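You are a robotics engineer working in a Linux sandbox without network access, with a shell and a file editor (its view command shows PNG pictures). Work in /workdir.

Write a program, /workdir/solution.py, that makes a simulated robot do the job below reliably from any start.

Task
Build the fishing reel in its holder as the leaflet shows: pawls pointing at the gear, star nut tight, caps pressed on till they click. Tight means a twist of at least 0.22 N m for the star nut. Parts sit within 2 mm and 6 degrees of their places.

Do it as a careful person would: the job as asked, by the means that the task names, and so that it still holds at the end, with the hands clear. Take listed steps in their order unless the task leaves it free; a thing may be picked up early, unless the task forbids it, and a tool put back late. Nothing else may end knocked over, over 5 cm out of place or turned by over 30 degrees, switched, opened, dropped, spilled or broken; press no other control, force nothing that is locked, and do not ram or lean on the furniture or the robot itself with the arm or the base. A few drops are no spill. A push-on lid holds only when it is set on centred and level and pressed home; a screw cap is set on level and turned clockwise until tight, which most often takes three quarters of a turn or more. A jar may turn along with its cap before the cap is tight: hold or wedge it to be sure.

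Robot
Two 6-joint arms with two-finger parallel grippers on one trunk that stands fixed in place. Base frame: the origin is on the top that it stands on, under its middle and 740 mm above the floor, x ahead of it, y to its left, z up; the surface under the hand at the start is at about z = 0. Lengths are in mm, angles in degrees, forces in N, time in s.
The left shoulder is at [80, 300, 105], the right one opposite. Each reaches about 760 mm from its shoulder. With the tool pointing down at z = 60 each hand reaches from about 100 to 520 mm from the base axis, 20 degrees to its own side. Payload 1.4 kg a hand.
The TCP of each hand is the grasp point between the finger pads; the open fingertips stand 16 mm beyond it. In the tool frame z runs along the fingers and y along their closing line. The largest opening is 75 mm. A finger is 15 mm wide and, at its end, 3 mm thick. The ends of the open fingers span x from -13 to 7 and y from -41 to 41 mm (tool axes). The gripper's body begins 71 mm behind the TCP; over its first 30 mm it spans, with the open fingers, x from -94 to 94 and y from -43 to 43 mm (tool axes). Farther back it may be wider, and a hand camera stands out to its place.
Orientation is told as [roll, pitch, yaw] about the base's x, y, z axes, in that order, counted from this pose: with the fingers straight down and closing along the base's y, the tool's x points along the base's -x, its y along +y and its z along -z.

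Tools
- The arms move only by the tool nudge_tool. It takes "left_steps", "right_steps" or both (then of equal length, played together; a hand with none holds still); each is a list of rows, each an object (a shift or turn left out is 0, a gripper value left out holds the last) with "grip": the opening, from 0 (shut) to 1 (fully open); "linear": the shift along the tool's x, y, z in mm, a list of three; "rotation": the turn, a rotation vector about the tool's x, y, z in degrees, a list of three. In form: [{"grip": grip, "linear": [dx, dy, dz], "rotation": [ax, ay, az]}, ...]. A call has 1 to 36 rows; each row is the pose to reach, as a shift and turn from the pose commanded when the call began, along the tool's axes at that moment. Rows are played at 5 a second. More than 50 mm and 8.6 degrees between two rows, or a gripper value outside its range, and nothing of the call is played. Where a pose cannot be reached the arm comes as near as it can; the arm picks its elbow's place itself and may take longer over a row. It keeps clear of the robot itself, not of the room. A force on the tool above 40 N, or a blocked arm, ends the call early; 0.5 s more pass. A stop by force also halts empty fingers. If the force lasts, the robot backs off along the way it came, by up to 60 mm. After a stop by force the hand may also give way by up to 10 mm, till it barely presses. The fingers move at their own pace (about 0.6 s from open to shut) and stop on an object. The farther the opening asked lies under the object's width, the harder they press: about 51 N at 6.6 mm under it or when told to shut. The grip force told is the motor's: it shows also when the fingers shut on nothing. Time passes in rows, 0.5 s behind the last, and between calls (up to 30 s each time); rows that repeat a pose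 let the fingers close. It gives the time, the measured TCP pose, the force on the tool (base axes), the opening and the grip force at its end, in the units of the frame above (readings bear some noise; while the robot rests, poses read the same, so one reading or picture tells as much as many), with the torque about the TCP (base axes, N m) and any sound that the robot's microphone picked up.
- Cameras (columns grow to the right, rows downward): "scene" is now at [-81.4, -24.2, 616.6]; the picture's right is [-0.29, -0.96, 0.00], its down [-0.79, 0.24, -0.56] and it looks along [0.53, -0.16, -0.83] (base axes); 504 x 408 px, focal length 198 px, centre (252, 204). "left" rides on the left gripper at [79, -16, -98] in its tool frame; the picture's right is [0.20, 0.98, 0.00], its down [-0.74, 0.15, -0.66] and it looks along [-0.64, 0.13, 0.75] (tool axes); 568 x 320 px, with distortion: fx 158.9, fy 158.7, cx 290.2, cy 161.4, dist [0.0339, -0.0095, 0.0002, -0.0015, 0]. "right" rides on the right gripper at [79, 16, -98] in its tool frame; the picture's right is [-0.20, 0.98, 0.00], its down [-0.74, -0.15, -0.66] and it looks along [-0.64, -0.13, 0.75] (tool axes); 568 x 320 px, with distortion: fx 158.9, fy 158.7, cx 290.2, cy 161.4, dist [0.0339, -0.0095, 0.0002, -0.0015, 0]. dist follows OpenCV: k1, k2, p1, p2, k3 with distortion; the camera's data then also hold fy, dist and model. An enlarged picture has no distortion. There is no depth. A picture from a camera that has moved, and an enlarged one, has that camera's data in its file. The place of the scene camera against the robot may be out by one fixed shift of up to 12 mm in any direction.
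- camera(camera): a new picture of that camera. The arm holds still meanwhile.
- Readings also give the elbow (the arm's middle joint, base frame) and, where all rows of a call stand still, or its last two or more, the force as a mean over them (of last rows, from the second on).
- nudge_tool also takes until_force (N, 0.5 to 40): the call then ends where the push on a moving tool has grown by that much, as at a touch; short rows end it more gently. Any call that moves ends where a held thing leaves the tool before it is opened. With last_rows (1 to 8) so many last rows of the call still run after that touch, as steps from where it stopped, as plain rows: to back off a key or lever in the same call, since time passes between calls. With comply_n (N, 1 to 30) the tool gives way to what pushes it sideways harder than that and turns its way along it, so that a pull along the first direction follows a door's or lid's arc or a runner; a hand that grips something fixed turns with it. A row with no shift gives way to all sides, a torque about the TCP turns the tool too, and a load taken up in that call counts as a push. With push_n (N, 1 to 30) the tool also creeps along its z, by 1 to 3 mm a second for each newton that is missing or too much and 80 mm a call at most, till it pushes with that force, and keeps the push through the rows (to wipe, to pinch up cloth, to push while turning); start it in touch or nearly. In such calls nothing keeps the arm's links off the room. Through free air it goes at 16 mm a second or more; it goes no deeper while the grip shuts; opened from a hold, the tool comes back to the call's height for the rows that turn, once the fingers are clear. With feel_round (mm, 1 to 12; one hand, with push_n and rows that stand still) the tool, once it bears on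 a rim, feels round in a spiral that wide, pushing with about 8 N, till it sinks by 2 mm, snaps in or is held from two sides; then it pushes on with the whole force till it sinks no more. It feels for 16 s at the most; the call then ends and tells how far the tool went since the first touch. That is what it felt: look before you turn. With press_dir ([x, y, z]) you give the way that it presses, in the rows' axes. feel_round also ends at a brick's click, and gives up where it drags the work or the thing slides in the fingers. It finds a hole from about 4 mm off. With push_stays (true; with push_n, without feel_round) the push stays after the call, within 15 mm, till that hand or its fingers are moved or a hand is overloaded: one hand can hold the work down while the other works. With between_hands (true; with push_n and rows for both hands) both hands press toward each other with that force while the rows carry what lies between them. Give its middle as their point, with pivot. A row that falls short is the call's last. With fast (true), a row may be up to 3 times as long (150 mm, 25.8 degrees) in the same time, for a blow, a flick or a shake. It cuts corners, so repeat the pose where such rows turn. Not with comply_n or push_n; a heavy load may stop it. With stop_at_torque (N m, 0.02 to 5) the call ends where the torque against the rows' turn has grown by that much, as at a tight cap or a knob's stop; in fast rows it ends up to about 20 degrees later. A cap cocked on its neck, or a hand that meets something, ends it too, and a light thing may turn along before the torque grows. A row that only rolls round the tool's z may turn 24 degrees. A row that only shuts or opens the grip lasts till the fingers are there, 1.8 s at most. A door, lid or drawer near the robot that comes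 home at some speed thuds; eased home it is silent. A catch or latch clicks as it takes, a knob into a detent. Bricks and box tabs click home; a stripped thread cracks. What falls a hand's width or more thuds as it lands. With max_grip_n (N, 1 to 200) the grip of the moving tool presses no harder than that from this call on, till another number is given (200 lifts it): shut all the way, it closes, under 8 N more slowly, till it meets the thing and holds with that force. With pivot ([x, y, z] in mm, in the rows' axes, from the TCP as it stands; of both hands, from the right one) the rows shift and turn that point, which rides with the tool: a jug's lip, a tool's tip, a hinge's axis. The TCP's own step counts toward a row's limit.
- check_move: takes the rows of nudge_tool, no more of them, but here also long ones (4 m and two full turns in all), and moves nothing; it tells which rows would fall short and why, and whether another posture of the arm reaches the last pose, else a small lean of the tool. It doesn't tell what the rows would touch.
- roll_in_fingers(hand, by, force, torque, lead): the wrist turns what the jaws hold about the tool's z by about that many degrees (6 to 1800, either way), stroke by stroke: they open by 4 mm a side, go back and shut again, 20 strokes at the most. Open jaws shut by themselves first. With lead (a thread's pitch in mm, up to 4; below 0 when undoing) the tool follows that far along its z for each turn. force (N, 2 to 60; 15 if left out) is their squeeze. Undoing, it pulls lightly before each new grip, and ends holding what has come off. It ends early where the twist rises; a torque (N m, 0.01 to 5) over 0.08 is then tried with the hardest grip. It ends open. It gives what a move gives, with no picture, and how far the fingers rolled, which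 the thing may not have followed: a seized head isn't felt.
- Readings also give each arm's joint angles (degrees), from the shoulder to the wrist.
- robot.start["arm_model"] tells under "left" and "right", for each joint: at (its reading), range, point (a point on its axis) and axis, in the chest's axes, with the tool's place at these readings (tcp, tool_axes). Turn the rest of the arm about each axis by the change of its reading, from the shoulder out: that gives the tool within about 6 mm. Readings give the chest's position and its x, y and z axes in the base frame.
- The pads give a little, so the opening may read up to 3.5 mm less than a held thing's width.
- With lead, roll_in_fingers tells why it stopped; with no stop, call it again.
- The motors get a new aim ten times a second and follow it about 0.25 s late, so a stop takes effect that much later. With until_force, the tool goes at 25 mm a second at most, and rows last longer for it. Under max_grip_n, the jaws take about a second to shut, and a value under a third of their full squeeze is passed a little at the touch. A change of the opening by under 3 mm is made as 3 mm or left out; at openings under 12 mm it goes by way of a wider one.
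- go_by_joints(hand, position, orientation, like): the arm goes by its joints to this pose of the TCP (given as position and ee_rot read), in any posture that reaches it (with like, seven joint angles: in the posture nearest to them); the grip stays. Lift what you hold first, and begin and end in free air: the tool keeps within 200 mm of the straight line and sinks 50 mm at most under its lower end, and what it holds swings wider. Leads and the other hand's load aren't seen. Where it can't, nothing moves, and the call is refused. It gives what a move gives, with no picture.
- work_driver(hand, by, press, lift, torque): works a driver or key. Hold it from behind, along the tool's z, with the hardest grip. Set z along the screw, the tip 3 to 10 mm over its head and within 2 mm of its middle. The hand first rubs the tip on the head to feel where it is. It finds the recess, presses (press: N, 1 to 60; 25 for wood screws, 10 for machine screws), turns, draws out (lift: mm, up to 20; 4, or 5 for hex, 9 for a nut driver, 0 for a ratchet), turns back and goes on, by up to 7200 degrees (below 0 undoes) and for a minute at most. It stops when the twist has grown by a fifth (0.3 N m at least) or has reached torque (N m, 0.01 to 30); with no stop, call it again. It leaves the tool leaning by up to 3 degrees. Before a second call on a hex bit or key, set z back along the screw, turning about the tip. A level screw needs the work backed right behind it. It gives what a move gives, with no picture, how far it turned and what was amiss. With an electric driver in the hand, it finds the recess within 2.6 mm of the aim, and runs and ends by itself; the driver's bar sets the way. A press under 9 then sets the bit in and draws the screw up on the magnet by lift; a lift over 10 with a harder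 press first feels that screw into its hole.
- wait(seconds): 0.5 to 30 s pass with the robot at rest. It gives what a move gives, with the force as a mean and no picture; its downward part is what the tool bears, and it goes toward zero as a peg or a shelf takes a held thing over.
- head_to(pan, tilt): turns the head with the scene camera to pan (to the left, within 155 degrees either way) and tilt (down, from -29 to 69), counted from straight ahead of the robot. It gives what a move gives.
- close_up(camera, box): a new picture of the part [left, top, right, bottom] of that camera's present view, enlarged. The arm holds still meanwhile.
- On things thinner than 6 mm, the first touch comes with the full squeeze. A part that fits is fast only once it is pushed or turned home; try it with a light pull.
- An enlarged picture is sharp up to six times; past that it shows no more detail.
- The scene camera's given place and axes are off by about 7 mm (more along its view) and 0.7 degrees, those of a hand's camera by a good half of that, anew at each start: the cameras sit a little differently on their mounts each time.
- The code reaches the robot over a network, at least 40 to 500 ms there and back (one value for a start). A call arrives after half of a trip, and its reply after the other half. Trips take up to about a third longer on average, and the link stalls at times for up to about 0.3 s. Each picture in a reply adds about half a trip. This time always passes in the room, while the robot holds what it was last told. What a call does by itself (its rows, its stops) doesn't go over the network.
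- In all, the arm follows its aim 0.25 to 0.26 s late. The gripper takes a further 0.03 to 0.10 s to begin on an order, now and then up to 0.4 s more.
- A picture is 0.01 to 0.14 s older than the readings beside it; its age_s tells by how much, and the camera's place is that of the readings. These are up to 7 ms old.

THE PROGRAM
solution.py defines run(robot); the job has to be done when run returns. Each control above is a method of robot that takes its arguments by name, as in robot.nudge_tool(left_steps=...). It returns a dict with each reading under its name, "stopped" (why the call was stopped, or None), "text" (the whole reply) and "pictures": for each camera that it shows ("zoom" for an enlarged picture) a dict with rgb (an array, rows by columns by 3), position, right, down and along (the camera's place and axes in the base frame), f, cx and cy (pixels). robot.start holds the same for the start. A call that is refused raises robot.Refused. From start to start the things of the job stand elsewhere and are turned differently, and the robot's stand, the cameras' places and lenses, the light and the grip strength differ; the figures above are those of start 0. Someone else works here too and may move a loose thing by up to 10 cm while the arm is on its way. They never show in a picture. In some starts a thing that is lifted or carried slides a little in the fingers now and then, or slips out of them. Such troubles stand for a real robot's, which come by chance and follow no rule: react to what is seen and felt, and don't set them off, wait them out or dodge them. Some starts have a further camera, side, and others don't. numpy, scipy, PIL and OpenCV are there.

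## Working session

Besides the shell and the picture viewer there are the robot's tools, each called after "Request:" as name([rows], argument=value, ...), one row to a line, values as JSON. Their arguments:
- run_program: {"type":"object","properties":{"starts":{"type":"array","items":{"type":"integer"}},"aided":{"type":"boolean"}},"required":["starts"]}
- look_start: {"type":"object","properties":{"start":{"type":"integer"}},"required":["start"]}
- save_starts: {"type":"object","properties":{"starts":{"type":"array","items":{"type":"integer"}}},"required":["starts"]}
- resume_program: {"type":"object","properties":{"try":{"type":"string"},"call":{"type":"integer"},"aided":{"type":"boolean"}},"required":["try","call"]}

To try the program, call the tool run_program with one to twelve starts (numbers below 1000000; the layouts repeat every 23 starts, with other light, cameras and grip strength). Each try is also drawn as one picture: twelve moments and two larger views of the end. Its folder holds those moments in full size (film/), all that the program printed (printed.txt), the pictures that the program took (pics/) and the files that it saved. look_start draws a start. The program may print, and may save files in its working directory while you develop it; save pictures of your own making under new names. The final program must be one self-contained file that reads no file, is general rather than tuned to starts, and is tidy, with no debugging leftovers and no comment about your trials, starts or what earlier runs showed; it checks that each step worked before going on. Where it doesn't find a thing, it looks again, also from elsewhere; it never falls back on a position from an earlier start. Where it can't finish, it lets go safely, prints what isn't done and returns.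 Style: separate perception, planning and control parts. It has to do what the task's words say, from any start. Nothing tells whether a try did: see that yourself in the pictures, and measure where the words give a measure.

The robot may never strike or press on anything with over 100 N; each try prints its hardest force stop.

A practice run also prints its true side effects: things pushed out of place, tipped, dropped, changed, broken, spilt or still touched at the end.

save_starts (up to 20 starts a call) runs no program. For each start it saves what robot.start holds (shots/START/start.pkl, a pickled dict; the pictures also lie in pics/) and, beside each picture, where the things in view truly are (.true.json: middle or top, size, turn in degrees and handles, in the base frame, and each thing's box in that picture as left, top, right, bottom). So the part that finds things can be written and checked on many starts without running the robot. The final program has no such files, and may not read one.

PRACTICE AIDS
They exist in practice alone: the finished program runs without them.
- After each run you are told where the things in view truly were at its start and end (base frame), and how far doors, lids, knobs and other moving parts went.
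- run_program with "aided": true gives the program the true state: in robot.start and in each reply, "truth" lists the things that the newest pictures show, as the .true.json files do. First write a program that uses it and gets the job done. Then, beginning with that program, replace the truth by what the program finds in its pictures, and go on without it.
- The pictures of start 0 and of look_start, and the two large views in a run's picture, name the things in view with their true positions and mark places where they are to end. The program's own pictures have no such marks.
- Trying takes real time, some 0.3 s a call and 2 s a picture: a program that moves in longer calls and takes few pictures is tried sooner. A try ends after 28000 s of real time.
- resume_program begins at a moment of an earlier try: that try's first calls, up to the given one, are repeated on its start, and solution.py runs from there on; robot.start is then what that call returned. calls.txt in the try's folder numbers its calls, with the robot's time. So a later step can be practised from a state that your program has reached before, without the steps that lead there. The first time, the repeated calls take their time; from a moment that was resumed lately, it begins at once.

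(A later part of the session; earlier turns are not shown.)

```bash
cd /workdir && cat src/55_planning.py src/42_scene.py
```

```text
# ======================================================================================================
# Planning: how each part is held, where it goes, and how the arm gets there
# ======================================================================================================

LEANS = (10, 17, 3, 24, 31, -8, 38, 44)
LONG_LEANS = LEANS + (47, 50, 54, 58, 62, 66, 70)
EASY_REACH = 640.0
ALL_WAYS = tuple(range(0, 360, 15))


class Hold:
    """A way to hold a kind: the hand's directions in the part's frame, the part's width between the fingers,
    the height of the fingertips' lowest corner on it, and the height of what they can touch first, if anything."""

    def __init__(self, ways, width, height=0.0, floor=0.0, force=200.0):
        self.ways, self.width, self.height, self.floor, self.force = ways, width, height, floor, force

    def tool(self, way, lean):
        """The tool's pose in the part's frame."""
        axes = tool_axes(way, lean)
        tips = 0.06 * lean * heading(way) + (self.height + 6.4 * abs(math.sin(math.radians(lean)))) * UP
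        return Pose(tips - FINGERTIP * axes[:, 2], axes)


HOLDS = {
    PLATE: [Hold(ALL_WAYS, 12, 45, None), Hold(ALL_WAYS, 12, 60, None)],
    PAWL: [Hold(tuple(half + k for half in (0, 180) for k in (-24, -12, 0, 12, 24)), 14.8, 3.0)],
    GEAR: [Hold(tuple(11.25 + 22.5 * k for k in range(16)), 36.3)],
    BEARING: [Hold(ALL_WAYS, 24, 0.8)],
    SPOOL: [Hold(ALL_WAYS, 35.8, 23.65, 23.65)],
    WASHER: [Hold(ALL_WAYS, 34, -2.0, None, 12.0)],
    PRESSURE_PLATE: [Hold(ALL_WAYS, 34)],
    SLEEVE: [Hold(ALL_WAYS, 20)],
    NUT: [Hold(tuple(range(30, 360, 60)), 44, 1.5)],
    SPINDLE_CAP: [Hold(ALL_WAYS, 19, 1.5)],
    HANDLE: [Hold(ALL_WAYS, 18, 9, None), Hold(ALL_WAYS, 18, 16, None)],
    HANDLE_CAP: [Hold(ALL_WAYS, 16, 1.5)],
    GUARD: [Hold((0, 180), 11.8, 28, None), Hold((90, 270), 45.6, 30, None)],
}
SPANNER_HOLD = Hold(tuple(range(0, 360, 60)), 38, -1.5)
PRESSING_GAPS = {PLATE: 0, PAWL: 10, GEAR: 17, BEARING: 16, SPOOL: 28, WASHER: 20, PRESSURE_PLATE: 20, SLEEVE: 15.5,
                 SPINDLE_CAP: 0, HANDLE: 11.5, HANDLE_CAP: 0, GUARD: 0}


class Seat:
    """A part's place on another thing. The part goes straight down onto it from the entry height,
    and may be let go up to the drop above it. A firm seat is a push fit."""

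    def __init__(self, kind, base, x, y, z, entry, yaw=0.0, drop=0.0, firm=False):
        self.kind, self.base, self.pose = kind, base, Pose.upright(x, y, z, yaw)
        self.rise, self.drop, self.firm = entry - z, drop, firm


SEATS = [
    Seat(PLATE, HOLDER, 0, 0, HOLDER_TOP, 30),
    Seat(PAWL, PLATE, PAWL_PIN, 0, 5.8, PAWL_PIN_TOP, 180, drop=2),
    Seat(PAWL, PLATE, -PAWL_PIN, 0, 5.8, PAWL_PIN_TOP, drop=2),
    Seat(GEAR, PLATE, 0, 0, 7.0, SPINDLE_TOP, drop=24),
    Seat(BEARING, PLATE, 0, 0, 16.0, SPINDLE_TOP, drop=12, firm=True),
    Seat(SPOOL, PLATE, 0, 0, 18.0, SPINDLE_TOP, 20),
    Seat(BEARING, PLATE, 0, 0, 46.0, SPINDLE_TOP, drop=12, firm=True),
    Seat(WASHER, PLATE, 0, 0, 54.0, SPINDLE_TOP, drop=7),
    Seat(PRESSURE_PLATE, PLATE, 0, 0, 57.0, SPINDLE_TOP, drop=3),
    Seat(SLEEVE, PLATE, 0, 0, 65.0, SPINDLE_TOP, drop=3),
    Seat(NUT, PLATE, 0, 0, 77.0, SPINDLE_TOP),
    Seat(SPINDLE_CAP, PLATE, 0, 0, 90.3, SPINDLE_TOP, firm=True),
    Seat(HANDLE, SPOOL, HANDLE_PIN, 0, 23.65, HANDLE_PIN_TOP, drop=3),
    Seat(HANDLE, SPOOL, -HANDLE_PIN, 0, 23.65, HANDLE_PIN_TOP, drop=3),
    Seat(HANDLE_CAP, SPOOL, HANDLE_PIN, 0, 49.0, HANDLE_PIN_TOP, firm=True),
    Seat(HANDLE_CAP, SPOOL, -HANDLE_PIN, 0, 49.0, HANDLE_PIN_TOP, firm=True),
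    Seat(GUARD, PLATE, 0, GUARD_PINS, 4.6, GUARD_PIN_TOP),
]
STEPS = SEATS[:5] + SEATS[1:3] + SEATS[5:]  # the pawls are checked once more before the spool hides them
CLICKING = (SPINDLE_CAP, HANDLE_CAP)


class Grasp:
    """A hold with one direction and lean: the part's pose in the tool's frame, and the room on each side of it."""

    def __init__(self, hold, way, lean, spare=6.0):
        self.hold, self.way, self.lean, self.spare = hold, way, lean, spare
        self.part = hold.tool(way, lean).inverse()

    @property
    def opening(self):
        return self.hold.width + 2 * self.spare


class Room:
    """The free room for one arm, among the things of the scene, the robot's trunk and its other arm."""

    def __init__(self, scene, posture, other, but=()):
        self.posture = posture
        shapes = [thing.placed for thing in scene.things if thing.state != HELD and thing not in but] + other.blockers()
        trunk = np.concatenate([FEET.solids[0].cloud(6.0)[k] for k in range(0, 20)] + MAST.solids[0].cloud(0))
        self.points = np.concatenate([pose(shape.cloud) for shape, pose in shapes] + [scene.clutter, trunk])
        self.tree = cKDTree(self.points)

    def around_hand(self, tool, gap, above=-FAR, load=None):
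        """The distance from the hand, and from its load, to the nearest point above some height."""
        points = self.points[self.tree.query_ball_point(tool((-10, 0, -45)), 150)]
        points = points[points[:, 2] > above]
        least = tool(camera_shape(self.posture.linkage.sign).corners)[:, 2].min()
        least = min(least, tool(hand_shape(round(gap)).pieces[-1])[:, 2].min())
        if len(points):
            local = tool.inverse()(points)
            shapes = [(hand_shape(round(gap)), local), (camera_shape(self.posture.linkage.sign), local)]
            shapes += [(load[0], load[1].inverse()(local))] if load else []
            least = min([least] + [shape.distances(inner).min() for shape, inner in shapes])
        return float(least)

    def around_arm(self, joints):
        rods = self.posture.linkage.links(joints + self.posture.errors[:6])
        least = min(min(rod.a[2], rod.b[2]) - rod.radius for rod in rods)
        for rod in rods:
            near = self.tree.query_ball_point((rod.a + rod.b) / 2, norm(rod.b - rod.a) / 2 + rod.radius + 20)
            least = min([least] + ([rod.distances(self.points[near]).min()] if near else []))
        return float(min(least, self.off_own_foot(joints)))

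    def off_own_foot(self, joints):
        linkage, tool = self.posture.linkage, self.posture.tool_at(joints)
        if linkage.reach_to(tool.p) > 330:
            return FAR
        hand = tool(np.concatenate([camera_shape(linkage.sign).corners, hand_shape(30).corners]))
        return min(rod.distances(hand).min() for rod in (Capsule(flat(linkage.base), linkage.base, 45), linkage.links(joints)[0]))

    def around(self, joints, gap, load=None):
        tool = self.posture.tool_at(joints)
        lowest = min(lowest_point(hand_shape(round(gap)), tool)[2], lowest_point(load[0], tool @ load[1])[2] if load else FAR)
        return min(self.around_hand(tool, gap, load=load), self.around_arm(joints), lowest)

    def effort(self, tool, least_room=3.0):
        """How awkward a pose is for the arm; infinite where it can't be taken."""
        joints, room = self.posture.nearest_joints(tool)
        if room < least_room:
            return math.inf
        shunned = sum(4 * math.exp(-(norm(tool.p - pose.p) / 50) ** 2 - (tool.turn_to(pose) / 25) ** 2)
                      for pose in self.posture.shunned)
        return (max(0.0, 10 - room) / 4 + abs(joints[4]) / 40 + (joints[5] / 100) ** 2 + shunned
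                + max(0.0, 36 - self.off_own_foot(joints)) / 10)

    def tightness(self, tool, gap, wanted, least):
        """How cramped it is for a hand that comes straight down to a pose; infinite where it doesn't fit."""
        room = self.around_hand(tool, gap, lowest_point(hand_shape(round(gap)), tool)[2] + wanted / 2)
        if room < least or self.around_arm(self.posture.nearest_joints(tool)[0]) < 3:
            return math.inf
        return 3 * max(0.0, wanted - room) / wanted

    def route(self, goal, gap, load=None):
        """Joint angles to pass on the way to a goal, as low as is safe, or None if no way is free."""
        start, linkage = self.posture.read, self.posture.linkage
        ends = [(self.posture.tool_at(joints), self.around(joints, gap, load)) for joints in (start, goal)]

        def lifted(tool, height, reach=FAR):
            inward = max(0.0, linkage.reach_to(tool.p) - reach) * heading(linkage.direction_to(tool.p))
            return self.posture.nearest_joints(tool.raised(max(0.0, height - tool.p[2])).shifted(-inward))[0]

        def spare_room(path, bar):
            worst = FAR
            for a, b in zip(path, path[1:]):
                steps = 1 + int(norm(linkage.tool(a).p - linkage.tool(b).p) / 20 + np.abs(b - a).max() / 8)
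                for joints in np.linspace(a, b, steps + 1)[1:]:
                    place = self.posture.tool_at(joints).p
                    needed = min([16.0] + [room - 2 + 0.3 * norm(place - tool.p) for tool, room in ends])
                    worst = min(worst, self.around(joints, gap, load) - needed)
                    if worst < bar:
                        return worst
            return worst

        best, most = None, -9.0
        (here, _), (there, _) = ends
        for height, reaches in itertools.product((0, 70, 100, 135, 170, 210, 260), ((), (0,), (1,), (0, 1))):
            path = [start, lifted(here, height)] + [lifted((here, there)[end], height, 220) for end in reaches]
            path += [lifted(there, height), goal]
            room = spare_room(path, most)
            if room > most:
                best, most = [b for a, b in zip(path, path[1:]) if np.abs(b - a).max() > 0.01], room
            if most >= 0:
                break
        return best


def lowest_point(shape, pose):
    corners = pose(shape.corners)
    return corners[corners[:, 2].argmin()]


def grasps_of(room, thing, leans):
    """The grasps that an arm can take on a thing as it stands, each with its cost, the best first."""
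    found = []
    for rank, hold in enumerate(HOLDS[thing.kind]):
        for way, lean in itertools.product(hold.ways, leans):
            tool = thing.pose @ hold.tool(way, lean)
            cost = rank + abs(lean - 10) / 12 + room.effort(tool) + 0.3 * room.effort(tool.raised(15), 1.0)
            if cost < math.inf and thing.kind.shape.distances(hold.tool(way, lean)(fingertips(hold.width + 2))).min() > -0.5:
                found.append((cost, Grasp(hold, way, lean)))
    return sorted(found, key=lambda item: item[0])


def fingertips(gap):
    return np.concatenate([piece for piece in hand_shape(round(gap)).pieces[:-2]])


def crowding(room, thing, grasp):
    """How cramped a grasp is. The fingers open less wide where that helps."""
    options = []
    for spare in (6.0, 3.5):
        cost = room.tightness(thing.pose @ grasp.part.inverse(), grasp.hold.width + 2 * spare, min(spare, 5.0), 1.5)
        options.append((cost + (6 - spare) / 2, spare))
        if cost == 0:
            break
    cost, grasp.spare = min(options)
    return cost


class Setting:
    """How a held part is set down: its pose there, and how far above that the hand has to let go."""

    def __init__(self, turn, short, cost):
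        self.turn, self.short, self.cost = turn, short, cost


def settings_of(room, kind, grasp, place, rise, drop, known=None, turns=None):
    """The best way to set a held part straight down on a place from some height, or None."""
    known = {} if known is None else known
    period = kind.period or 15
    options = []
    for turn in np.arange(0, 360, period) if turns is None else turns:
        key = (round(grasp.way + turn) % 360, grasp.lean, grasp.hold)
        if key not in known:
            tool = place @ Pose(R=rot_z(turn)) @ grasp.part.inverse()
            known[key] = (0.0, 0.5 * room.effort(tool) + room.effort(tool.raised(rise + 8)))
            if known[key][1] < math.inf:
                shorts = np.linspace(0, drop, 1 + min(int(drop / 2), 5))
                costs = [short / 10 + max(room.tightness(tool.raised(short), grasp.hold.width + wider, 5.0, 1.5)
                                          for wider in (0, 7)) for short in shorts]
                known[key] = (shorts[np.argmin(costs)], known[key][1] + min(costs))
        options.append(Setting(turn, *known[key]))
    best = min(options, key=lambda setting: setting.cost)
    return best if best.cost < math.inf else None


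def plan_move(room, thing, place, rise, drop, leans=LEANS, turns=None):
    """The best grasp that lets an arm take a thing and set it on a place: cost and grasp, or None."""
    best, known = None, {}
    for cost, grasp in grasps_of(room, thing, leans):
        if best and cost + 0.5 > best[0]:
            break
        setting = settings_of(room, thing.kind, grasp, place, rise, drop, known, turns)
        if setting and (best is None or cost + setting.cost < best[0]):
            cost += setting.cost + crowding(room, thing, grasp)
            if cost < (best[0] if best else math.inf):
                best = (cost, grasp)
    return best


def plan_press(room, kind, place, rise):
    """The tool's pose with its fingertips on top of a part in its place, or None."""
    height, options = min(kind.shape.height, 36.0) if kind is SPOOL else kind.shape.height, []
    for way, lean in itertools.product(ALL_WAYS, LEANS):
        tool = place @ Hold((), 0, height).tool(way, lean).shifted(0.17 * np.sign(lean) * min(abs(lean), 24) * heading(way))
        options.append((abs(lean - 3) / 12 + room.effort(tool) + room.effort(tool.raised(rise)), tool))
    for cost, tool in sorted(options, key=lambda option: option[0]):
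        if cost < math.inf and room.tightness(tool, PRESSING_GAPS[kind] + 3, 5.0, 1.5) < math.inf:
            return tool
    return None


class Stroke:
    """A pose of the shut hand on a thing, told from the thing's foot, and the shift that draws the thing along."""

    def __init__(self, tool, shift):
        self.tool, self.shift = tool, shift

    def poses(self, thing):
        return [self.tool.shifted(thing.pose.p + share * self.shift) for share in (0, 0.5, 1)]


def plan_stroke(room, thing):
    """How an arm can draw a far thing nearer, with the hand on its side and the fingertips over the thing; or None."""
    shape, linkage, options = thing.kind.shape, room.posture.linkage, []
    tips = fingertips(0)[fingertips(0)[:, 2] > 0]
    farthest = min(45.0, linkage.reach_to(thing.pose.p) - EASY_REACH + 20)
    holds = {shape.radius + 3: 0, 3.0: 2, -3.0: 4}
    for turn, lean, roll, beyond in itertools.product((0, -12, 12, -24, 24, -36, 36), range(40, 75, 2), (90, -90, 66, -66), holds):
        direction = linkage.direction_to(thing.pose.p) + turn
        axes = tool_axes(direction, lean, roll)
        tool = Pose(beyond * heading(direction) - FINGERTIP * axes[:, 2], axes)
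        tool = tool.raised(shape.height - 1 - tool(tips)[:, 2].min())
        cost = room.effort(tool.shifted(thing.pose.p)) + lean / 12 + (90 - abs(roll)) / 15 + holds[beyond]
        if cost < math.inf:
            options += [(cost + 2 / share, Stroke(tool, -share * farthest * heading(direction))) for share in (1, 0.5)]
    for least, (_, stroke) in itertools.product((6.0, 1.5), sorted(options, key=lambda option: option[0])):
        load = (shape, stroke.poses(thing)[0].inverse() @ thing.pose)
        if all(room.around_hand(tool, 0, load=load) > least and room.around_arm(room.posture.nearest_joints(tool)[0]) > 3
               and room.effort(tool) < math.inf for tool in stroke.poses(thing)):
            return stroke
    return None


def free_swing(room, tool, about, gap):
    """How far the hand can turn clockwise about an upright axis."""
    for angle in range(0, 220, 10):
        turned = tool.turned(rot_z(-angle), about)
        if room.effort(turned) + room.effort(turned.raised(12), 1.0) == math.inf or room.tightness(turned.raised(8), gap, 5.0, 1.5) == math.inf:
            return angle - 10
    return 210


def viewpoint(room, point, distance, hidden=lambda eye: 0.0, gap=50.0):
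    """Joint angles from which the hand's camera looks down on a point from about some distance, or None.

    A function tells which share of what is to be seen is hidden from a camera's place.
    """
    linkage = room.posture.linkage
    options = []
    for turn, lean, (back, height) in itertools.product((0, -25, 25, -50, 50, -80, 80), (5, 20, 35, 50),
                                                        ((35, 75), (55, 110), (85, 145), (130, 150), (190, 170), (260, 200))):
        direction = linkage.direction_to(point) + turn
        tool = Pose(point - back * heading(direction) + height * UP, tool_axes(direction, lean))
        cost = room.effort(tool) + lean / 25 + abs(math.hypot(back, height) - distance) / 30
        options.append((cost + (8 * hidden(tool(lens_of(linkage.sign))) if cost < math.inf else 0), tool))
    for cost, tool in sorted(options, key=lambda option: option[0]):
        joints = room.posture.nearest_joints(tool)[0]
        if cost < math.inf and room.around(joints, gap) > 22:
            return joints
    return None


def with_twins(kind, turns):
    """Some turns of a kind, with all those after which it looks the same."""
    return [turn + twin for turn in turns for twin in np.arange(0, 360, kind.period or 15)]


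def free_spots(scene, thing, linkage, goal, reach=320.0, away_from=None):
    """Places on the bare table with room around them, at about some reach of an arm; the handiest first."""
    taken = ~ndimage.binary_closing(scene.bare, iterations=2) | scene.unknown
    for shape, pose in [(FEET, Pose())] + [other.placed for other in scene.things if other.state != HELD]:
        taken |= (shape.distances(pose.inverse()(CELLS.reshape(-1, 3))) < 6).reshape(taken.shape)
    room = CELL * ndimage.distance_transform_edt(~taken) - thing.kind.shape.radius

    def distances(point):
        return np.linalg.norm(CELLS - flat(point), axis=2)

    fitter = np.array([linkage.base[0], math.copysign(linkage.base[1], goal[1]), 0])
    cost = np.maximum(np.abs(distances(linkage.base) - reach) - 70, 0) + np.maximum(distances(fitter) - 450, 0)
    cost += 3 * np.maximum(55 - room, 0) + 0.1 * distances(goal)
    if away_from is not None:
        cost += 4 * np.maximum(300 - distances(away_from), 0)
    cost[room < 8] = math.inf
    spots = []
    while len(spots) < 10 and cost.min() < 600:
        spots.append(CELLS.reshape(-1, 3)[cost.argmin()])
        cost[distances(spots[-1]) < 45] = math.inf
    return spots

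# ======================================================================================================
# Perception: what is known of the table
# ======================================================================================================

LOOSE, HELD, FITTED, STANDING = "loose", "held", "fitted", "standing"
CELL = 10.0
CELLS = np.dstack(np.meshgrid(np.arange(-400, 1150, CELL), np.arange(-1150, 1150, CELL), [0.0]))
CLUTTER_HEIGHT = 115.0


class Thing:
    """A thing with its pose, how far off that may be, whether it may have been turned, and how well each kind suits it."""

    def __init__(self, kind, pose, merits=None, unsure=5.0):
        self.kind, self.pose, self.merits, self.unsure = kind, pose, merits or {kind: 1.0}, unsure
        self.turned = True
        self.state = STANDING if kind in (LEAFLET, HOLDER, REST) else LOOSE

    @property
    def merit(self):
        return self.merits[self.kind]

    @property
    def placed(self):
        return self.kind.shape, self.pose

    @property
    def middle(self):
        return self.pose.p + self.pose.axis * min(self.kind.shape.height / 2, 20.0)


class Scene:
    """The things on the table, the cells where bare table was seen, and those that show something unknown."""

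    def __init__(self):
        self.things = []
        self.bare = np.zeros(CELLS.shape[:2], bool)
        self.foreign = np.zeros(CELLS.shape[:2], bool)
        self.searched = np.zeros(CELLS.shape[:2], bool)
        self.on_table = np.zeros(CELLS.shape[:2], bool)
        self.clutter = np.zeros((0, 3))

    def all_of(self, kind, state=None):
        found = [thing for thing in self.things if thing.kind is kind and state in (None, thing.state)]
        return sorted(found, key=lambda thing: -thing.merit)

    def one(self, kind, state=None):
        return next(iter(self.all_of(kind, state)), None)

    def loose(self, kind):
        return self.all_of(kind, LOOSE)

    def near(self, point, reach, but=()):
        return [thing for thing in self.things if thing.state != HELD and thing not in but
                and norm(flat(thing.pose.p - point)) < reach + thing.kind.shape.radius]

    def take_in(self, sighting, unsure, trusted):
        """Notes a sighting. A trusted one replaces what was thought to be there; else the better one stays."""
        kind, place = sighting.kind, sighting.pose.p
        thing = Thing(kind, Pose(flat(place), rot_z(sighting.pose.yaw)),
                      {other: merit for other, (merit, _) in sighting.guesses.items()}, unsure)
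        rivals = [other for other in self.things if other.state in (LOOSE, STANDING) and (
            other.kind is kind and kind in (LEAFLET, *LARGE_KINDS) or other.kind not in (LEAFLET, HOLDER)
            and norm(flat(other.pose.p - place)) < 0.7 * (other.kind.shape.radius + kind.shape.radius) + unsure
            and (other.kind in LARGE_KINDS) == (kind in LARGE_KINDS))]
        found = [thing]
        if kind is REST_WITH_WASHER:
            found = [Thing(part, thing.pose.raised(z), {part: thing.merit}, unsure) for part, z in ((REST, 0), (WASHER, REST_TOP))]
        if trusted or all(other.merit < thing.merit for other in rivals):
            self.things = [other for other in self.things if other not in rivals] + found
        return found[-1]

    def drop_absent(self, finder, but=()):
        """Forgets loose things whose place a view shows as bare table."""
        for thing in [thing for thing in self.things if thing.state == LOOSE and thing not in but]:
            ring = thing.pose.raised(min(thing.kind.shape.height, 16.0))(0.7 * thing.kind.shape.radius * round_directions(12))
            points = np.concatenate([ring, thing.pose(thing.kind.shape.corners[::7])])
            if np.mean(finder.from_above(points) == TABLE) > 0.95:
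                self.things.remove(thing)

    def survey(self, view):
        """Takes in a view of the scene camera."""
        finder = Finder(set_on_feet(view))
        finder.explain(FEET, Pose(), 4)
        self.drop_absent(finder)
        for kind in (LEAFLET, *LARGE_KINDS):
            known = self.one(kind)
            if not known or known.state == LOOSE or known.state == STANDING and known.merit < 0.6:
                sighting = finder.leaflet() if kind is LEAFLET else finder.large(kind, (300, 0), 750)
                if sighting and sighting.merit > 0.25:
                    self.take_in(sighting, 4.0, False)
            if self.one(kind):
                finder.explain(*self.one(kind).placed, 6)
        for thing in self.things:
            if thing.state == FITTED or thing.kind is REST and not self.loose(WASHER):
                finder.explain(*thing.placed, 6)
        for sighting in finder.small(SMALL_KINDS, within_reach):
            self.take_in(sighting, 4.0, False)
        colours = finder.from_above(CELLS)
        self.bare |= colours == TABLE
        self.searched |= ndimage.binary_erosion(colours == TABLE, np.ones((3, 3)))
        self.foreign |= (colours != UNSEEN) & (finder.view.sample(finder.explained, finder.view.project(CELLS)) == 0)
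        self.map_clutter()

    def least_searched(self):
        """The place with the most table around it where a part may have been missed, or None."""
        open_cells = self.on_table & ~self.searched & within_reach(CELLS)
        for shape, pose in [(FEET, Pose())] + [thing.placed for thing in self.things if thing.state != HELD]:
            open_cells &= (shape.distances(pose.inverse()(CELLS.reshape(-1, 3))) > 25).reshape(open_cells.shape)
        weights = np.where(self.unknown, 0.05, 1.0) * open_cells
        density = cv2.GaussianBlur(weights, (0, 0), 60 / CELL) * open_cells
        return CELLS.reshape(-1, 3)[density.argmax()] if density.max() > 0.002 else None

    def map_clutter(self):
        """Unknown things on the table count as boxes that stand on the cells where it was never seen."""
        labels, _ = ndimage.label(ndimage.binary_opening(self.bare, iterations=2))
        table = np.zeros(self.bare.shape, np.uint8)
        main = labels == 1 + np.argmax(np.bincount(labels.ravel(), minlength=2)[1:])
        if main.any():
            cv2.fillConvexPoly(table, cv2.convexHull(np.argwhere(main)[:, ::-1].astype(np.int32)), 1)
        self.on_table = ndimage.binary_erosion(table, iterations=2)
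        unknown = self.foreign & ~self.bare & self.on_table
        for shape, pose in [(FEET, Pose())] + [thing.placed for thing in self.things if thing.state != HELD]:
            unknown &= (shape.distances(pose.inverse()(CELLS.reshape(-1, 3))) > 25).reshape(unknown.shape)
        self.unknown = unknown = ndimage.binary_opening(unknown, np.ones((4, 4)))
        self.things = [thing for thing in self.things if thing.merit > 0.5 or thing.state != LOOSE or thing.kind in LARGE_KINDS
                       or ndimage.binary_erosion(~unknown & self.on_table, iterations=1)[cell_of(thing.pose.p)]]
        rim = CELLS[ndimage.binary_dilation(unknown) & ~ndimage.binary_erosion(unknown)]
        self.clutter = np.concatenate([CELLS[unknown] + CLUTTER_HEIGHT * UP]
                                      + [rim + z * UP for z in np.linspace(5, CLUTTER_HEIGHT, 8)])


def cell_of(points):
    index = np.round((np.asarray(points)[..., :2] - CELLS[0, 0, :2]) / CELL).astype(int)
    index = np.clip(index, 0, np.array(CELLS.shape[1::-1]) - 1)
    return index[..., 1], index[..., 0]


def within_reach(point):
    x, y = point[..., 0], point[..., 1]
    return (np.hypot(x - 60, np.abs(y) - 300) < 880) & (x > 0.6 * np.abs(y) - 400)
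```

```bash
cd /workdir && cat src/45_hand_eye.py src/60_control.py
```

```text
# ======================================================================================================
# Perception: where a hand truly is, and what its camera sees
# ======================================================================================================

JOINT_ERRORS = np.array([0.35, 0.35, 0.4, 2.8, 1.8, 1.6])
ERROR_DRIFT = np.array([0.04, 0.06, 0.06, 0.3, 0.2, 0.2, 0.8, 0.8, 1.0])


class Posture:
    """An arm's joint readings, and a running estimate of how far the true joints and the true tool are off them.

    The tool's position is read rightly where the arm starts; its orientation isn't.
    """

    def __init__(self, side, start):
        self.linkage = Linkage(side)
        self.read = self.gap = None
        self.shunned = []
        self.note(start)
        effect = np.vstack([np.eye(6), -self.linkage.twist(self.read, self.linkage.tool(self.read).p)[:3]]) * JOINT_ERRORS
        self.first_covariance = effect @ effect.T + np.diag((1.5 * ERROR_DRIFT) ** 2)
        self.errors, self.covariance = np.zeros(9), self.first_covariance

    def note(self, reply):
        side = self.linkage.side
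        roll, pitch, yaw = reply[side + "_ee_rot"]
        read = self.linkage.solve(Pose(reply[side + "_position"], rot_z(yaw) @ rot_y(pitch) @ rot_x(roll) @ TOOL_DOWN))[0]
        if self.read is not None:
            change = np.abs(read - self.read).max()
            self.covariance = self.covariance + np.diag(ERROR_DRIFT ** 2) * min(change / 60 + 0.02 * (change > 0.1), 1.0)
        self.read, self.gap = read, float(reply[side + "_finger_gap"])

    @property
    def tool(self):
        return self.tool_at(self.read)

    def tool_at(self, read):
        return self.linkage.tool(read + self.errors[:6]).shifted(self.errors[6:])

    def nearest_joints(self, tool):
        """The readings that bring the tool nearest to a pose, and how much room they have to the arm's limits."""
        joints, short = self.linkage.solve(tool.shifted(-self.errors[6:]))
        joints = joints - self.errors[:6]
        room = min((joints - LOWEST_JOINTS).min(), (HIGHEST_JOINTS - joints).min(), joints[2] - FOREARM_BEND, -2 * short)
        return np.clip(joints, LOWEST_JOINTS + 1, HIGHEST_JOINTS - 1), room

    def effect_at(self, point):
        return np.hstack([self.linkage.twist(self.read + self.errors[:6], point), np.eye(6)[:, :3]])

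    def unsure_at(self, point):
        effect = self.effect_at(point)[:2]
        return math.sqrt(np.linalg.eigvalsh(effect @ self.covariance @ effect.T)[-1])

    def felt(self, point, height):
        """Takes in that a point of the hand touches something at a known height."""
        effect = self.effect_at(point)[2]
        gain = self.covariance @ effect / (effect @ self.covariance @ effect + 0.3 ** 2)
        self.errors = self.errors + gain * (height - point[2])
        self.covariance = self.covariance - np.outer(gain, effect @ self.covariance)

    def blockers(self):
        """The arm, for views of other cameras."""
        return [(Shape(self.linkage.links(self.read + self.errors[:6])), Pose()), (hand_shape(round(self.gap)), self.tool),
                (camera_shape(self.linkage.sign), self.tool)]


class HandEye:
    """A hand's camera. Its views are told in the tool's frame."""

    def __init__(self, robot, posture):
        self.posture = posture
        self.camera = Camera(robot, posture.linkage.side)
        self.mount = posture.tool.inverse() @ self.camera.told

    def view(self, points, zoom):
        """A view of some points of the base frame, or None if they are out of sight."""
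        pictures = self.camera.take(self.posture.tool @ self.mount, points, zoom)
        if not pictures:
            return None
        return View.stitched(pictures, self.mount, [(hand_shape(round(self.posture.gap, 1)), Pose())])

    def calibrate(self):
        """Finds the camera's true place on the hand from the fingertips in its picture; tells if it could."""
        hand = hand_shape(round(self.posture.gap, 1))
        view = self.view(self.posture.tool([(x, y, z) for x, z in ((0, 25), (0, -25)) for y in (-55, 55)]), 3.0)
        view.blockers = []
        doubt = Doubt(spread(8, 0.4), about=self.mount.p)
        poses = [Pose(depth * self.mount.axis) for depth in range(-20, 21, 4)]
        coarse = view.shrunk(0.5)
        fits = [refine([coarse], hand, pose, Pose(), doubt)
                for pose in slide_search(coarse, hand, poses, 15, keep=5, in_plane=False)]
        if not fits:
            return False
        fit = refine([view], hand, max(fits, key=lambda fit: fit.score).pose, Pose(), doubt, widths=(2, 1.2, 1), spacing=3)
        if fit.score > 0.4:
            self.mount = fit.pose.inverse() @ self.mount
        return fit.score > 0.4

    def follow(self, view, thing, others=(), least=0.3, play=None, yaw_play=3.0, finest=8.0):
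        """Finds a known thing in a view, and returns its pose in the tool's frame or None.

        This corrects both the thing's place and the idea of where the hand is.
        """
        shape, posture = thing.kind.shape, self.posture
        world = view.moved(posture.tool)
        about = thing.pose.inverse()(thing.middle)
        effect = posture.effect_at(thing.middle)
        play = max(thing.unsure, 1.0) if play is None else play
        own = spread((play, play, 0.01), (0.01, 0.01, 40.0 if shape.marks and thing.turned else yaw_play))
        ray = np.concatenate([unit(thing.middle - world.pose.p), np.zeros(3)])
        coarseness = norm(thing.middle - world.pose.p) / shape.radius
        total = effect @ posture.covariance @ effect.T + own + spread(0.1, 0.1 + 0.1 * coarseness)
        reach = np.clip(2 + 3 * math.sqrt(np.linalg.eigvalsh(total[:3, :3])[-1]), 4, 45)
        total += np.outer(ray, ray) * (0.3 * coarseness) ** 2
        turns = np.arange(-2 * yaw_play, 2 * yaw_play + 1, 6.0) if thing.kind.period and yaw_play > 5 else [0.0]
        fit = locate(world, shape, [thing.pose.turned(rot_z(turn)) for turn in turns], reach, Doubt(total, about),
                     others, thing.pose, finest, thing.turned)
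        off = np.concatenate([fit.pose(about) - thing.middle, rotation_vector(fit.pose.R @ thing.pose.R.T)])
        pull = np.linalg.solve(total, off)
        if fit.score < least or fit.count < 15 or off @ pull > 80 * fit.score ** 2:
            return None
        if reach > 10 and thing.kind not in LARGE_KINDS and painted_share(world, thing.kind, fit.pose) < 0.5:
            return None
        seen_at = posture.tool.inverse() @ fit.pose
        gain = posture.covariance @ effect.T @ np.linalg.inv(total)
        posture.errors = posture.errors - gain @ off
        posture.covariance = posture.covariance - gain @ (total - np.linalg.inv(fit.information)) @ gain.T
        moved = own @ pull
        thing.pose = thing.pose.turned(rot_z(moved[5]), thing.middle).shifted(flat(moved))
        thing.unsure, thing.turned = min(thing.unsure, max(2.0, posture.unsure_at(thing.middle))), False
        return seen_at

    def look_round(self, scene, point, reach, zoom=2.5):
        """Brings the scene up to date around a point: finds the known things again, and notes new ones."""
        view = self.view([point + share * reach * way for way in round_directions(12) for share in (0.1, 0.6, 1)], zoom)
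        if view is None:
            return []
        self.clear_cells(scene, view, point, reach)
        world = view.moved(self.posture.tool)
        seen = [thing for thing in scene.near(point, reach) if thing.kind is not LEAFLET and thing.state != FITTED
                and len(world.outline(*thing.placed)[0]) > 6]
        poses = {}
        for thing in sorted(seen, key=lambda thing: (thing.kind not in LARGE_KINDS, -thing.merit)):
            others = [other.placed for other in scene.near(thing.pose.p, 120, [thing]) if other.unsure < 3]
            if thing.kind in LARGE_KINDS or thing.merit > 0.45:
                poses[thing] = self.follow(view, thing, others, 0.35 if thing.kind in LARGE_KINDS else 0.5, finest=4.0)
        confirmed = [thing for thing in poses if poses[thing]]
        finder = Finder(view.moved(self.posture.tool))
        finder.explain(FEET, Pose(), 8)
        for thing in scene.near(point, reach + 200):
            if thing.kind is REST and any(washer not in confirmed for washer in scene.loose(WASHER)):
                continue
            if thing in confirmed:
                finder.explain(thing.kind.shape, self.posture.tool @ poses[thing], 2)
            elif thing.state != LOOSE or thing.kind in LARGE_KINDS and thing not in seen:
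                finder.explain(*thing.placed, 8)
        scene.drop_absent(finder, confirmed)
        for kind in (PLATE, SPOOL):
            if scene.one(kind) in [None] + [thing for thing in seen if thing not in confirmed]:
                sighting = finder.large(kind, point, reach)
                if sighting and sighting.merit > 0.3:
                    confirmed.append(self.take_in(scene, sighting))
                    finder.explain(kind.shape, sighting.pose)
        for sighting in finder.small(SMALL_KINDS, lambda place: norm(flat(place - point)) < reach + 20):
            confirmed.append(self.take_in(scene, sighting))
        scene.map_clutter()
        return confirmed

    def take_in(self, scene, sighting):
        return scene.take_in(sighting, math.hypot(2.0, self.posture.unsure_at(sighting.pose.p)), True)

    def clear_cells(self, scene, view, point, reach):
        colours = Finder(view.moved(self.posture.tool)).from_above(CELLS)
        near = np.hypot(*(CELLS - point)[..., :2].transpose(2, 0, 1)) < reach + 50
        scene.bare |= ndimage.binary_erosion(colours == TABLE, iterations=2) & near

    def seated(self, kind, place, rise, others):
        """Fits a thing that sits on a pin, at its place or somewhere above it."""
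        shape, heights = kind.shape, np.arange(-2, rise + 1, 2.0)
        view = self.view([place.p + z * UP for z in (0, shape.height + rise)], 4.5 if shape.radius < 30 else 2.0)
        if view is None:
            return Fit(place, 0.0, 0.0)
        view = view.moved(self.posture.tool).around(np.concatenate([place.raised(z)(shape.corners) for z in (-2, rise)]), 5, 5.0)
        doubt = Doubt(spread((0.6, 0.6, 2), (1, 1, 8)))
        turns = {NUT: (0, -15, 15, 30), PAWL: (0, -20, 20)}.get(kind, (0,))
        poses = [place.raised(z).turned(rot_z(turn)) for z in heights for turn in turns]
        fits = [refine([view], shape, pose, pose, doubt, others, (4.0, 2.0, 1.2), 4.0) for pose in poses]
        return max(fits, key=lambda fit: fit.score * math.sqrt(fit.count))

    def held(self, view, kind, expected, shift, turn, others):
        """Fits a thing between the fingers. Its doubt is told along the hand's way, the closing line and its own axis."""
        way = unit(np.cross([0, 1, 0], expected.axis))
        axes = np.array([way, np.cross(expected.axis, way), expected.axis]).T
        doubt = Doubt(spread(shift, turn, axes), about=expected.inverse()([0, 0, 10]))
        return locate(view, kind.shape, [expected], 2 + 2 * max(shift), doubt, others, expected, 8.0)

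# ======================================================================================================
# Control: moving an arm
# ======================================================================================================

FULL_OPENING = 75.0
USUAL_TRAIL = np.array([0.2, 0.62, 0.38, 0.3, 0.43, 0.22])
MOST_SAG = np.array([0.15, 1.0, 1.0, 1.0, 0.4, 0.3])
JOINT_STIFFNESS = np.array([80.0, 80.0, 80.0, 10.0, 10.0, 10.0])


class Trouble(Exception):
    """A step went wrong, and has to be begun again."""


class Slip(Trouble):
    """The load has left the fingers."""


class Arm:
    """Moves one arm. Friction makes each joint trail its aim, so the aim is put ahead by what was seen of that."""

    def __init__(self, robot, side):
        self.robot, self.side = robot, side
        self.posture = Posture(side, robot.start)
        self.linkage = self.posture.linkage
        self.eye = HandEye(robot, self.posture)
        self.aim = self.posture.read.copy()
        self.trail = USUAL_TRAIL * [[-1], [1]]
        self.aim_known = True
        self.push = 0.0
        self.clicks = 0
        self.reply = robot.start
        self.load = self.grasp = None

    @property
    def tool(self):
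        return self.posture.tool

    @property
    def gap(self):
        return self.posture.gap

    def note(self, reply):
        self.reply = reply
        self.posture.note(reply)
        self.clicks += any(sound in reply["text"] for sound in ("click", "snap"))
        if self.load:
            self.load.pose = self.tool @ self.grasp.part

    def play(self, aims, opening=None, **options):
        """Plays rows of joint aims; tells whether all were played."""
        aims = np.clip(aims, LOWEST_JOINTS + 0.3, HIGHEST_JOINTS - 0.3)
        aims[:, 2] = np.maximum(aims[:, 2], FOREARM_BEND + 1)
        for first in range(0, len(aims), 36):
            back = self.linkage.tool(self.aim).inverse()
            steps = [back @ self.linkage.tool(aim) for aim in aims[first:first + 36]]
            rows = [{"linear": step.p.tolist(), "rotation": rotation_vector(step.R).tolist()} for step in steps]
            if opening is not None:
                rows[0]["grip"] = float(np.clip(opening / FULL_OPENING, 0, 1))
            try:
                self.note(self.robot.nudge_tool(**{self.side + "_steps": rows}, **options))
            except self.robot.Refused as refusal:
                raise Trouble(f"a move was refused: {refusal}") from None
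            self.aim = aims[first:first + 36][-1]
            refused = "out of reach" in self.reply["text"] or "would meet" in self.reply["text"]
            if refused:
                self.posture.shunned.append(self.tool)
            stopped = refused or self.reply["stopped"]
            if stopped:
                self.aim, self.aim_known, self.push = self.posture.read.copy(), False, 0.0
            if self.load and (self.gap < self.grasp.hold.width - 6 or "left the tool" in self.reply["text"]):
                raise Slip(f"the {self.load.kind.name} slipped out of the fingers")
            if stopped:
                return False
        return True

    def follow(self, path, opening=None, free=False, push=0.0, **options):
        """Goes through joint readings, pushing down with some force by the end.

        After a slow move through free air, it notes how far each joint trails.
        """
        self.find_aim()
        middle, half = self.trail.mean(0), (self.trail[1] - self.trail[0]) / 2
        lead, last, aims = np.clip((self.ahead - middle) / half, -1, 1), self.posture.read, []
        for joints, force in zip(path, np.linspace(self.push, push, len(path) + 1)[1:]):
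            lead, last = np.clip(lead + (joints - last) / 0.06, -1, 1), joints
            aims.append(joints + middle + lead * half + self.bend(joints, force))
        self.push = push
        done = self.play(self.in_steps(aims + aims[-1:]), opening, **options)
        if done and free and not push:
            surprise = np.clip(self.ahead - middle - lead * half, -0.3, 0.3) * (np.abs(lead) > 0.99)
            middle = np.clip(middle + 0.25 * surprise, -MOST_SAG, MOST_SAG)
            half = np.clip(half + 0.2 * surprise * lead, 0.4 * USUAL_TRAIL, 2.5 * USUAL_TRAIL)
            self.trail = middle + half * [[-1], [1]]
        return done

    @property
    def ahead(self):
        """How far the aim is ahead of the joints, apart from what the load and the push need."""
        return self.aim - self.posture.read - self.bend(self.posture.read, self.push)

    def bend(self, joints, push):
        """How far the aim has to be ahead of the joints for the hand to bear its load and push down with a force."""
        force = (self.load.kind.weight if self.load else 0.0) - push
        levers = np.degrees(self.linkage.twist(joints, self.linkage.tool(joints)((0, 0, 12)))[2]) / 1000
        return np.degrees(levers * force / JOINT_STIFFNESS)

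    def in_steps(self, aims):
        """Puts in rows where two aims lie too far apart."""
        rows = [self.aim]
        for aim in aims:
            for count in itertools.count(2):
                between = np.linspace(rows[-1], aim, count)
                poses = [self.linkage.tool(joints) for joints in between]
                if all(norm(a.p - b.p) < 46 and a.turn_to(b) < 8 for a, b in zip(poses, poses[1:])):
                    break
            rows += list(between[1:])
        return np.array(rows[1:])

    def travel(self, stations, opening=None, pace=40.0):
        """Goes by the joints from station to station, slowing down at each."""
        path, last = [], self.posture.read
        for station in stations:
            poses = [self.linkage.tool(joints) for joints in np.linspace(last, station, 7)]
            rows = sum(max(norm(a.p - b.p) / pace, a.turn_to(b) / 7.0) for a, b in zip(poses, poses[1:]))
            if rows > 0.02:
                share = np.linspace(0, 1, 2 + math.ceil(1.25 * rows))[1:]
                share = share - np.sin(2 * math.pi * share) / (8 * math.pi)
                path += [last + part * (station - last) for part in share]
            last = station
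        if not self.follow(path or [last], opening):
            raise Trouble("the arm was stopped on its way")

    def slide(self, tool, pace=8.0, opening=None, free=True, push=0.0):
        """Takes the tool straight to a pose, by so many mm a row."""
        start = self.tool
        count = max(1, math.ceil(max(norm(tool.p - start.p) / pace, start.turn_to(tool) / 5)))
        shares_of_way = list(np.linspace(0, 1, count + 1)[1:-1]) + [1 - 0.3 / count] * (count > 1) + [1.0]
        return self.follow([self.posture.nearest_joints(start.toward(tool, share))[0] for share in shares_of_way],
                           opening, free and pace <= 10, push)

    def swing(self, tool, about, angle, push=0.0, **options):
        """Turns the tool from a pose about an upright axis."""
        angles = np.linspace(0, angle, 1 + math.ceil(abs(angle) / 7.5))[1:]
        path = [self.posture.nearest_joints(tool.turned(rot_z(a), about))[0] for a in angles]
        return not path or self.follow(path, push=push, **options)

    @property
    def twist(self):
        """The torque against a clockwise turn."""
        return float(self.reply[self.side + "_ft_torque"][2])

    def settle(self, tool, point=(0, 0, FINGERTIP), within=0.45, tries=4):
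        """Goes to a pose again and again, till a point of the tool lies right above or at its place."""
        for _ in range(tries):
            miss = tool(point) - self.tool(point)
            if norm(miss[:2]) < within and abs(miss[2]) < max(within, 1.2) and self.tool.turn_to(tool) < max(within, 0.8):
                return
            self.slide(tool)

    def lower(self, tool, step=9.0):
        """Sinks to a pose by short steps; tells whether nothing held the hand or its load up."""
        for _ in range(30):
            height = max(self.tool.p[2] - tool.p[2] - step, 0.0)
            self.slide(tool.raised(height), 5.0, free=False)
            if self.tool.p[2] - tool.p[2] - height > (3.5 if height == 0 else 0.6 * step):
                return False
            if height == 0:
                return True
        return False

    def touch_down(self, tool, beyond=8.0):
        """Sinks through a pose till the hand or its load is held up; tells whether it was."""
        for depth in np.arange(2.5, beyond + 0.1, 2.0):
            self.slide(tool.raised(-depth), 4.0, free=False)
            if self.tool.p[2] - (tool.p[2] - depth) > 1.7:
                return True
        return False

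    def press(self, tool, firmest, beyond=3.0):
        """Goes down the line through a pose, pushing the harder the less it sinks, till it sinks no more."""
        push = 0.0
        for _ in range(40):
            before = self.tool.p[2]
            if not self.slide(tool.raised(before - 6 - tool.p[2]), 3.0, free=False, push=push):
                return
            sunk = before - self.tool.p[2]
            if sunk < 0.4 and push >= firmest or self.tool.p[2] < tool.p[2] - beyond:
                return
            push = min(push + max(5 - sunk, 0.0), firmest)

    def relax(self):
        """Aims the joints at where they are."""
        self.push = 0.0
        self.play(self.in_steps(list(np.linspace(self.aim, self.posture.read + self.trail.mean(0), 3)[1:])))

    def open(self, opening):
        self.play(np.array([self.aim] * 2), opening)

    def close(self, force):
        self.play(np.array([self.aim] * 3), 0.0, max_grip_n=force)

    def find_aim(self):
        """After a stop the aim is not known exactly; an absolute move to where the hand is sets it anew."""
        if not self.aim_known:
            aim = self.linkage.tool(self.aim)
            axes = aim.R @ TOOL_DOWN
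            angles = [bearing_of((axes[2, 2], axes[2, 1])), -math.degrees(math.asin(axes[2, 0])), bearing_of(axes[:, 0])]
            try:
                self.note(self.robot.go_by_joints(hand=self.side, position=aim.p.tolist(), orientation=angles,
                                                  like=list(self.reply[self.side + "_joint angles"])))
                self.aim_known = True
            except self.robot.Refused:
                pass
```

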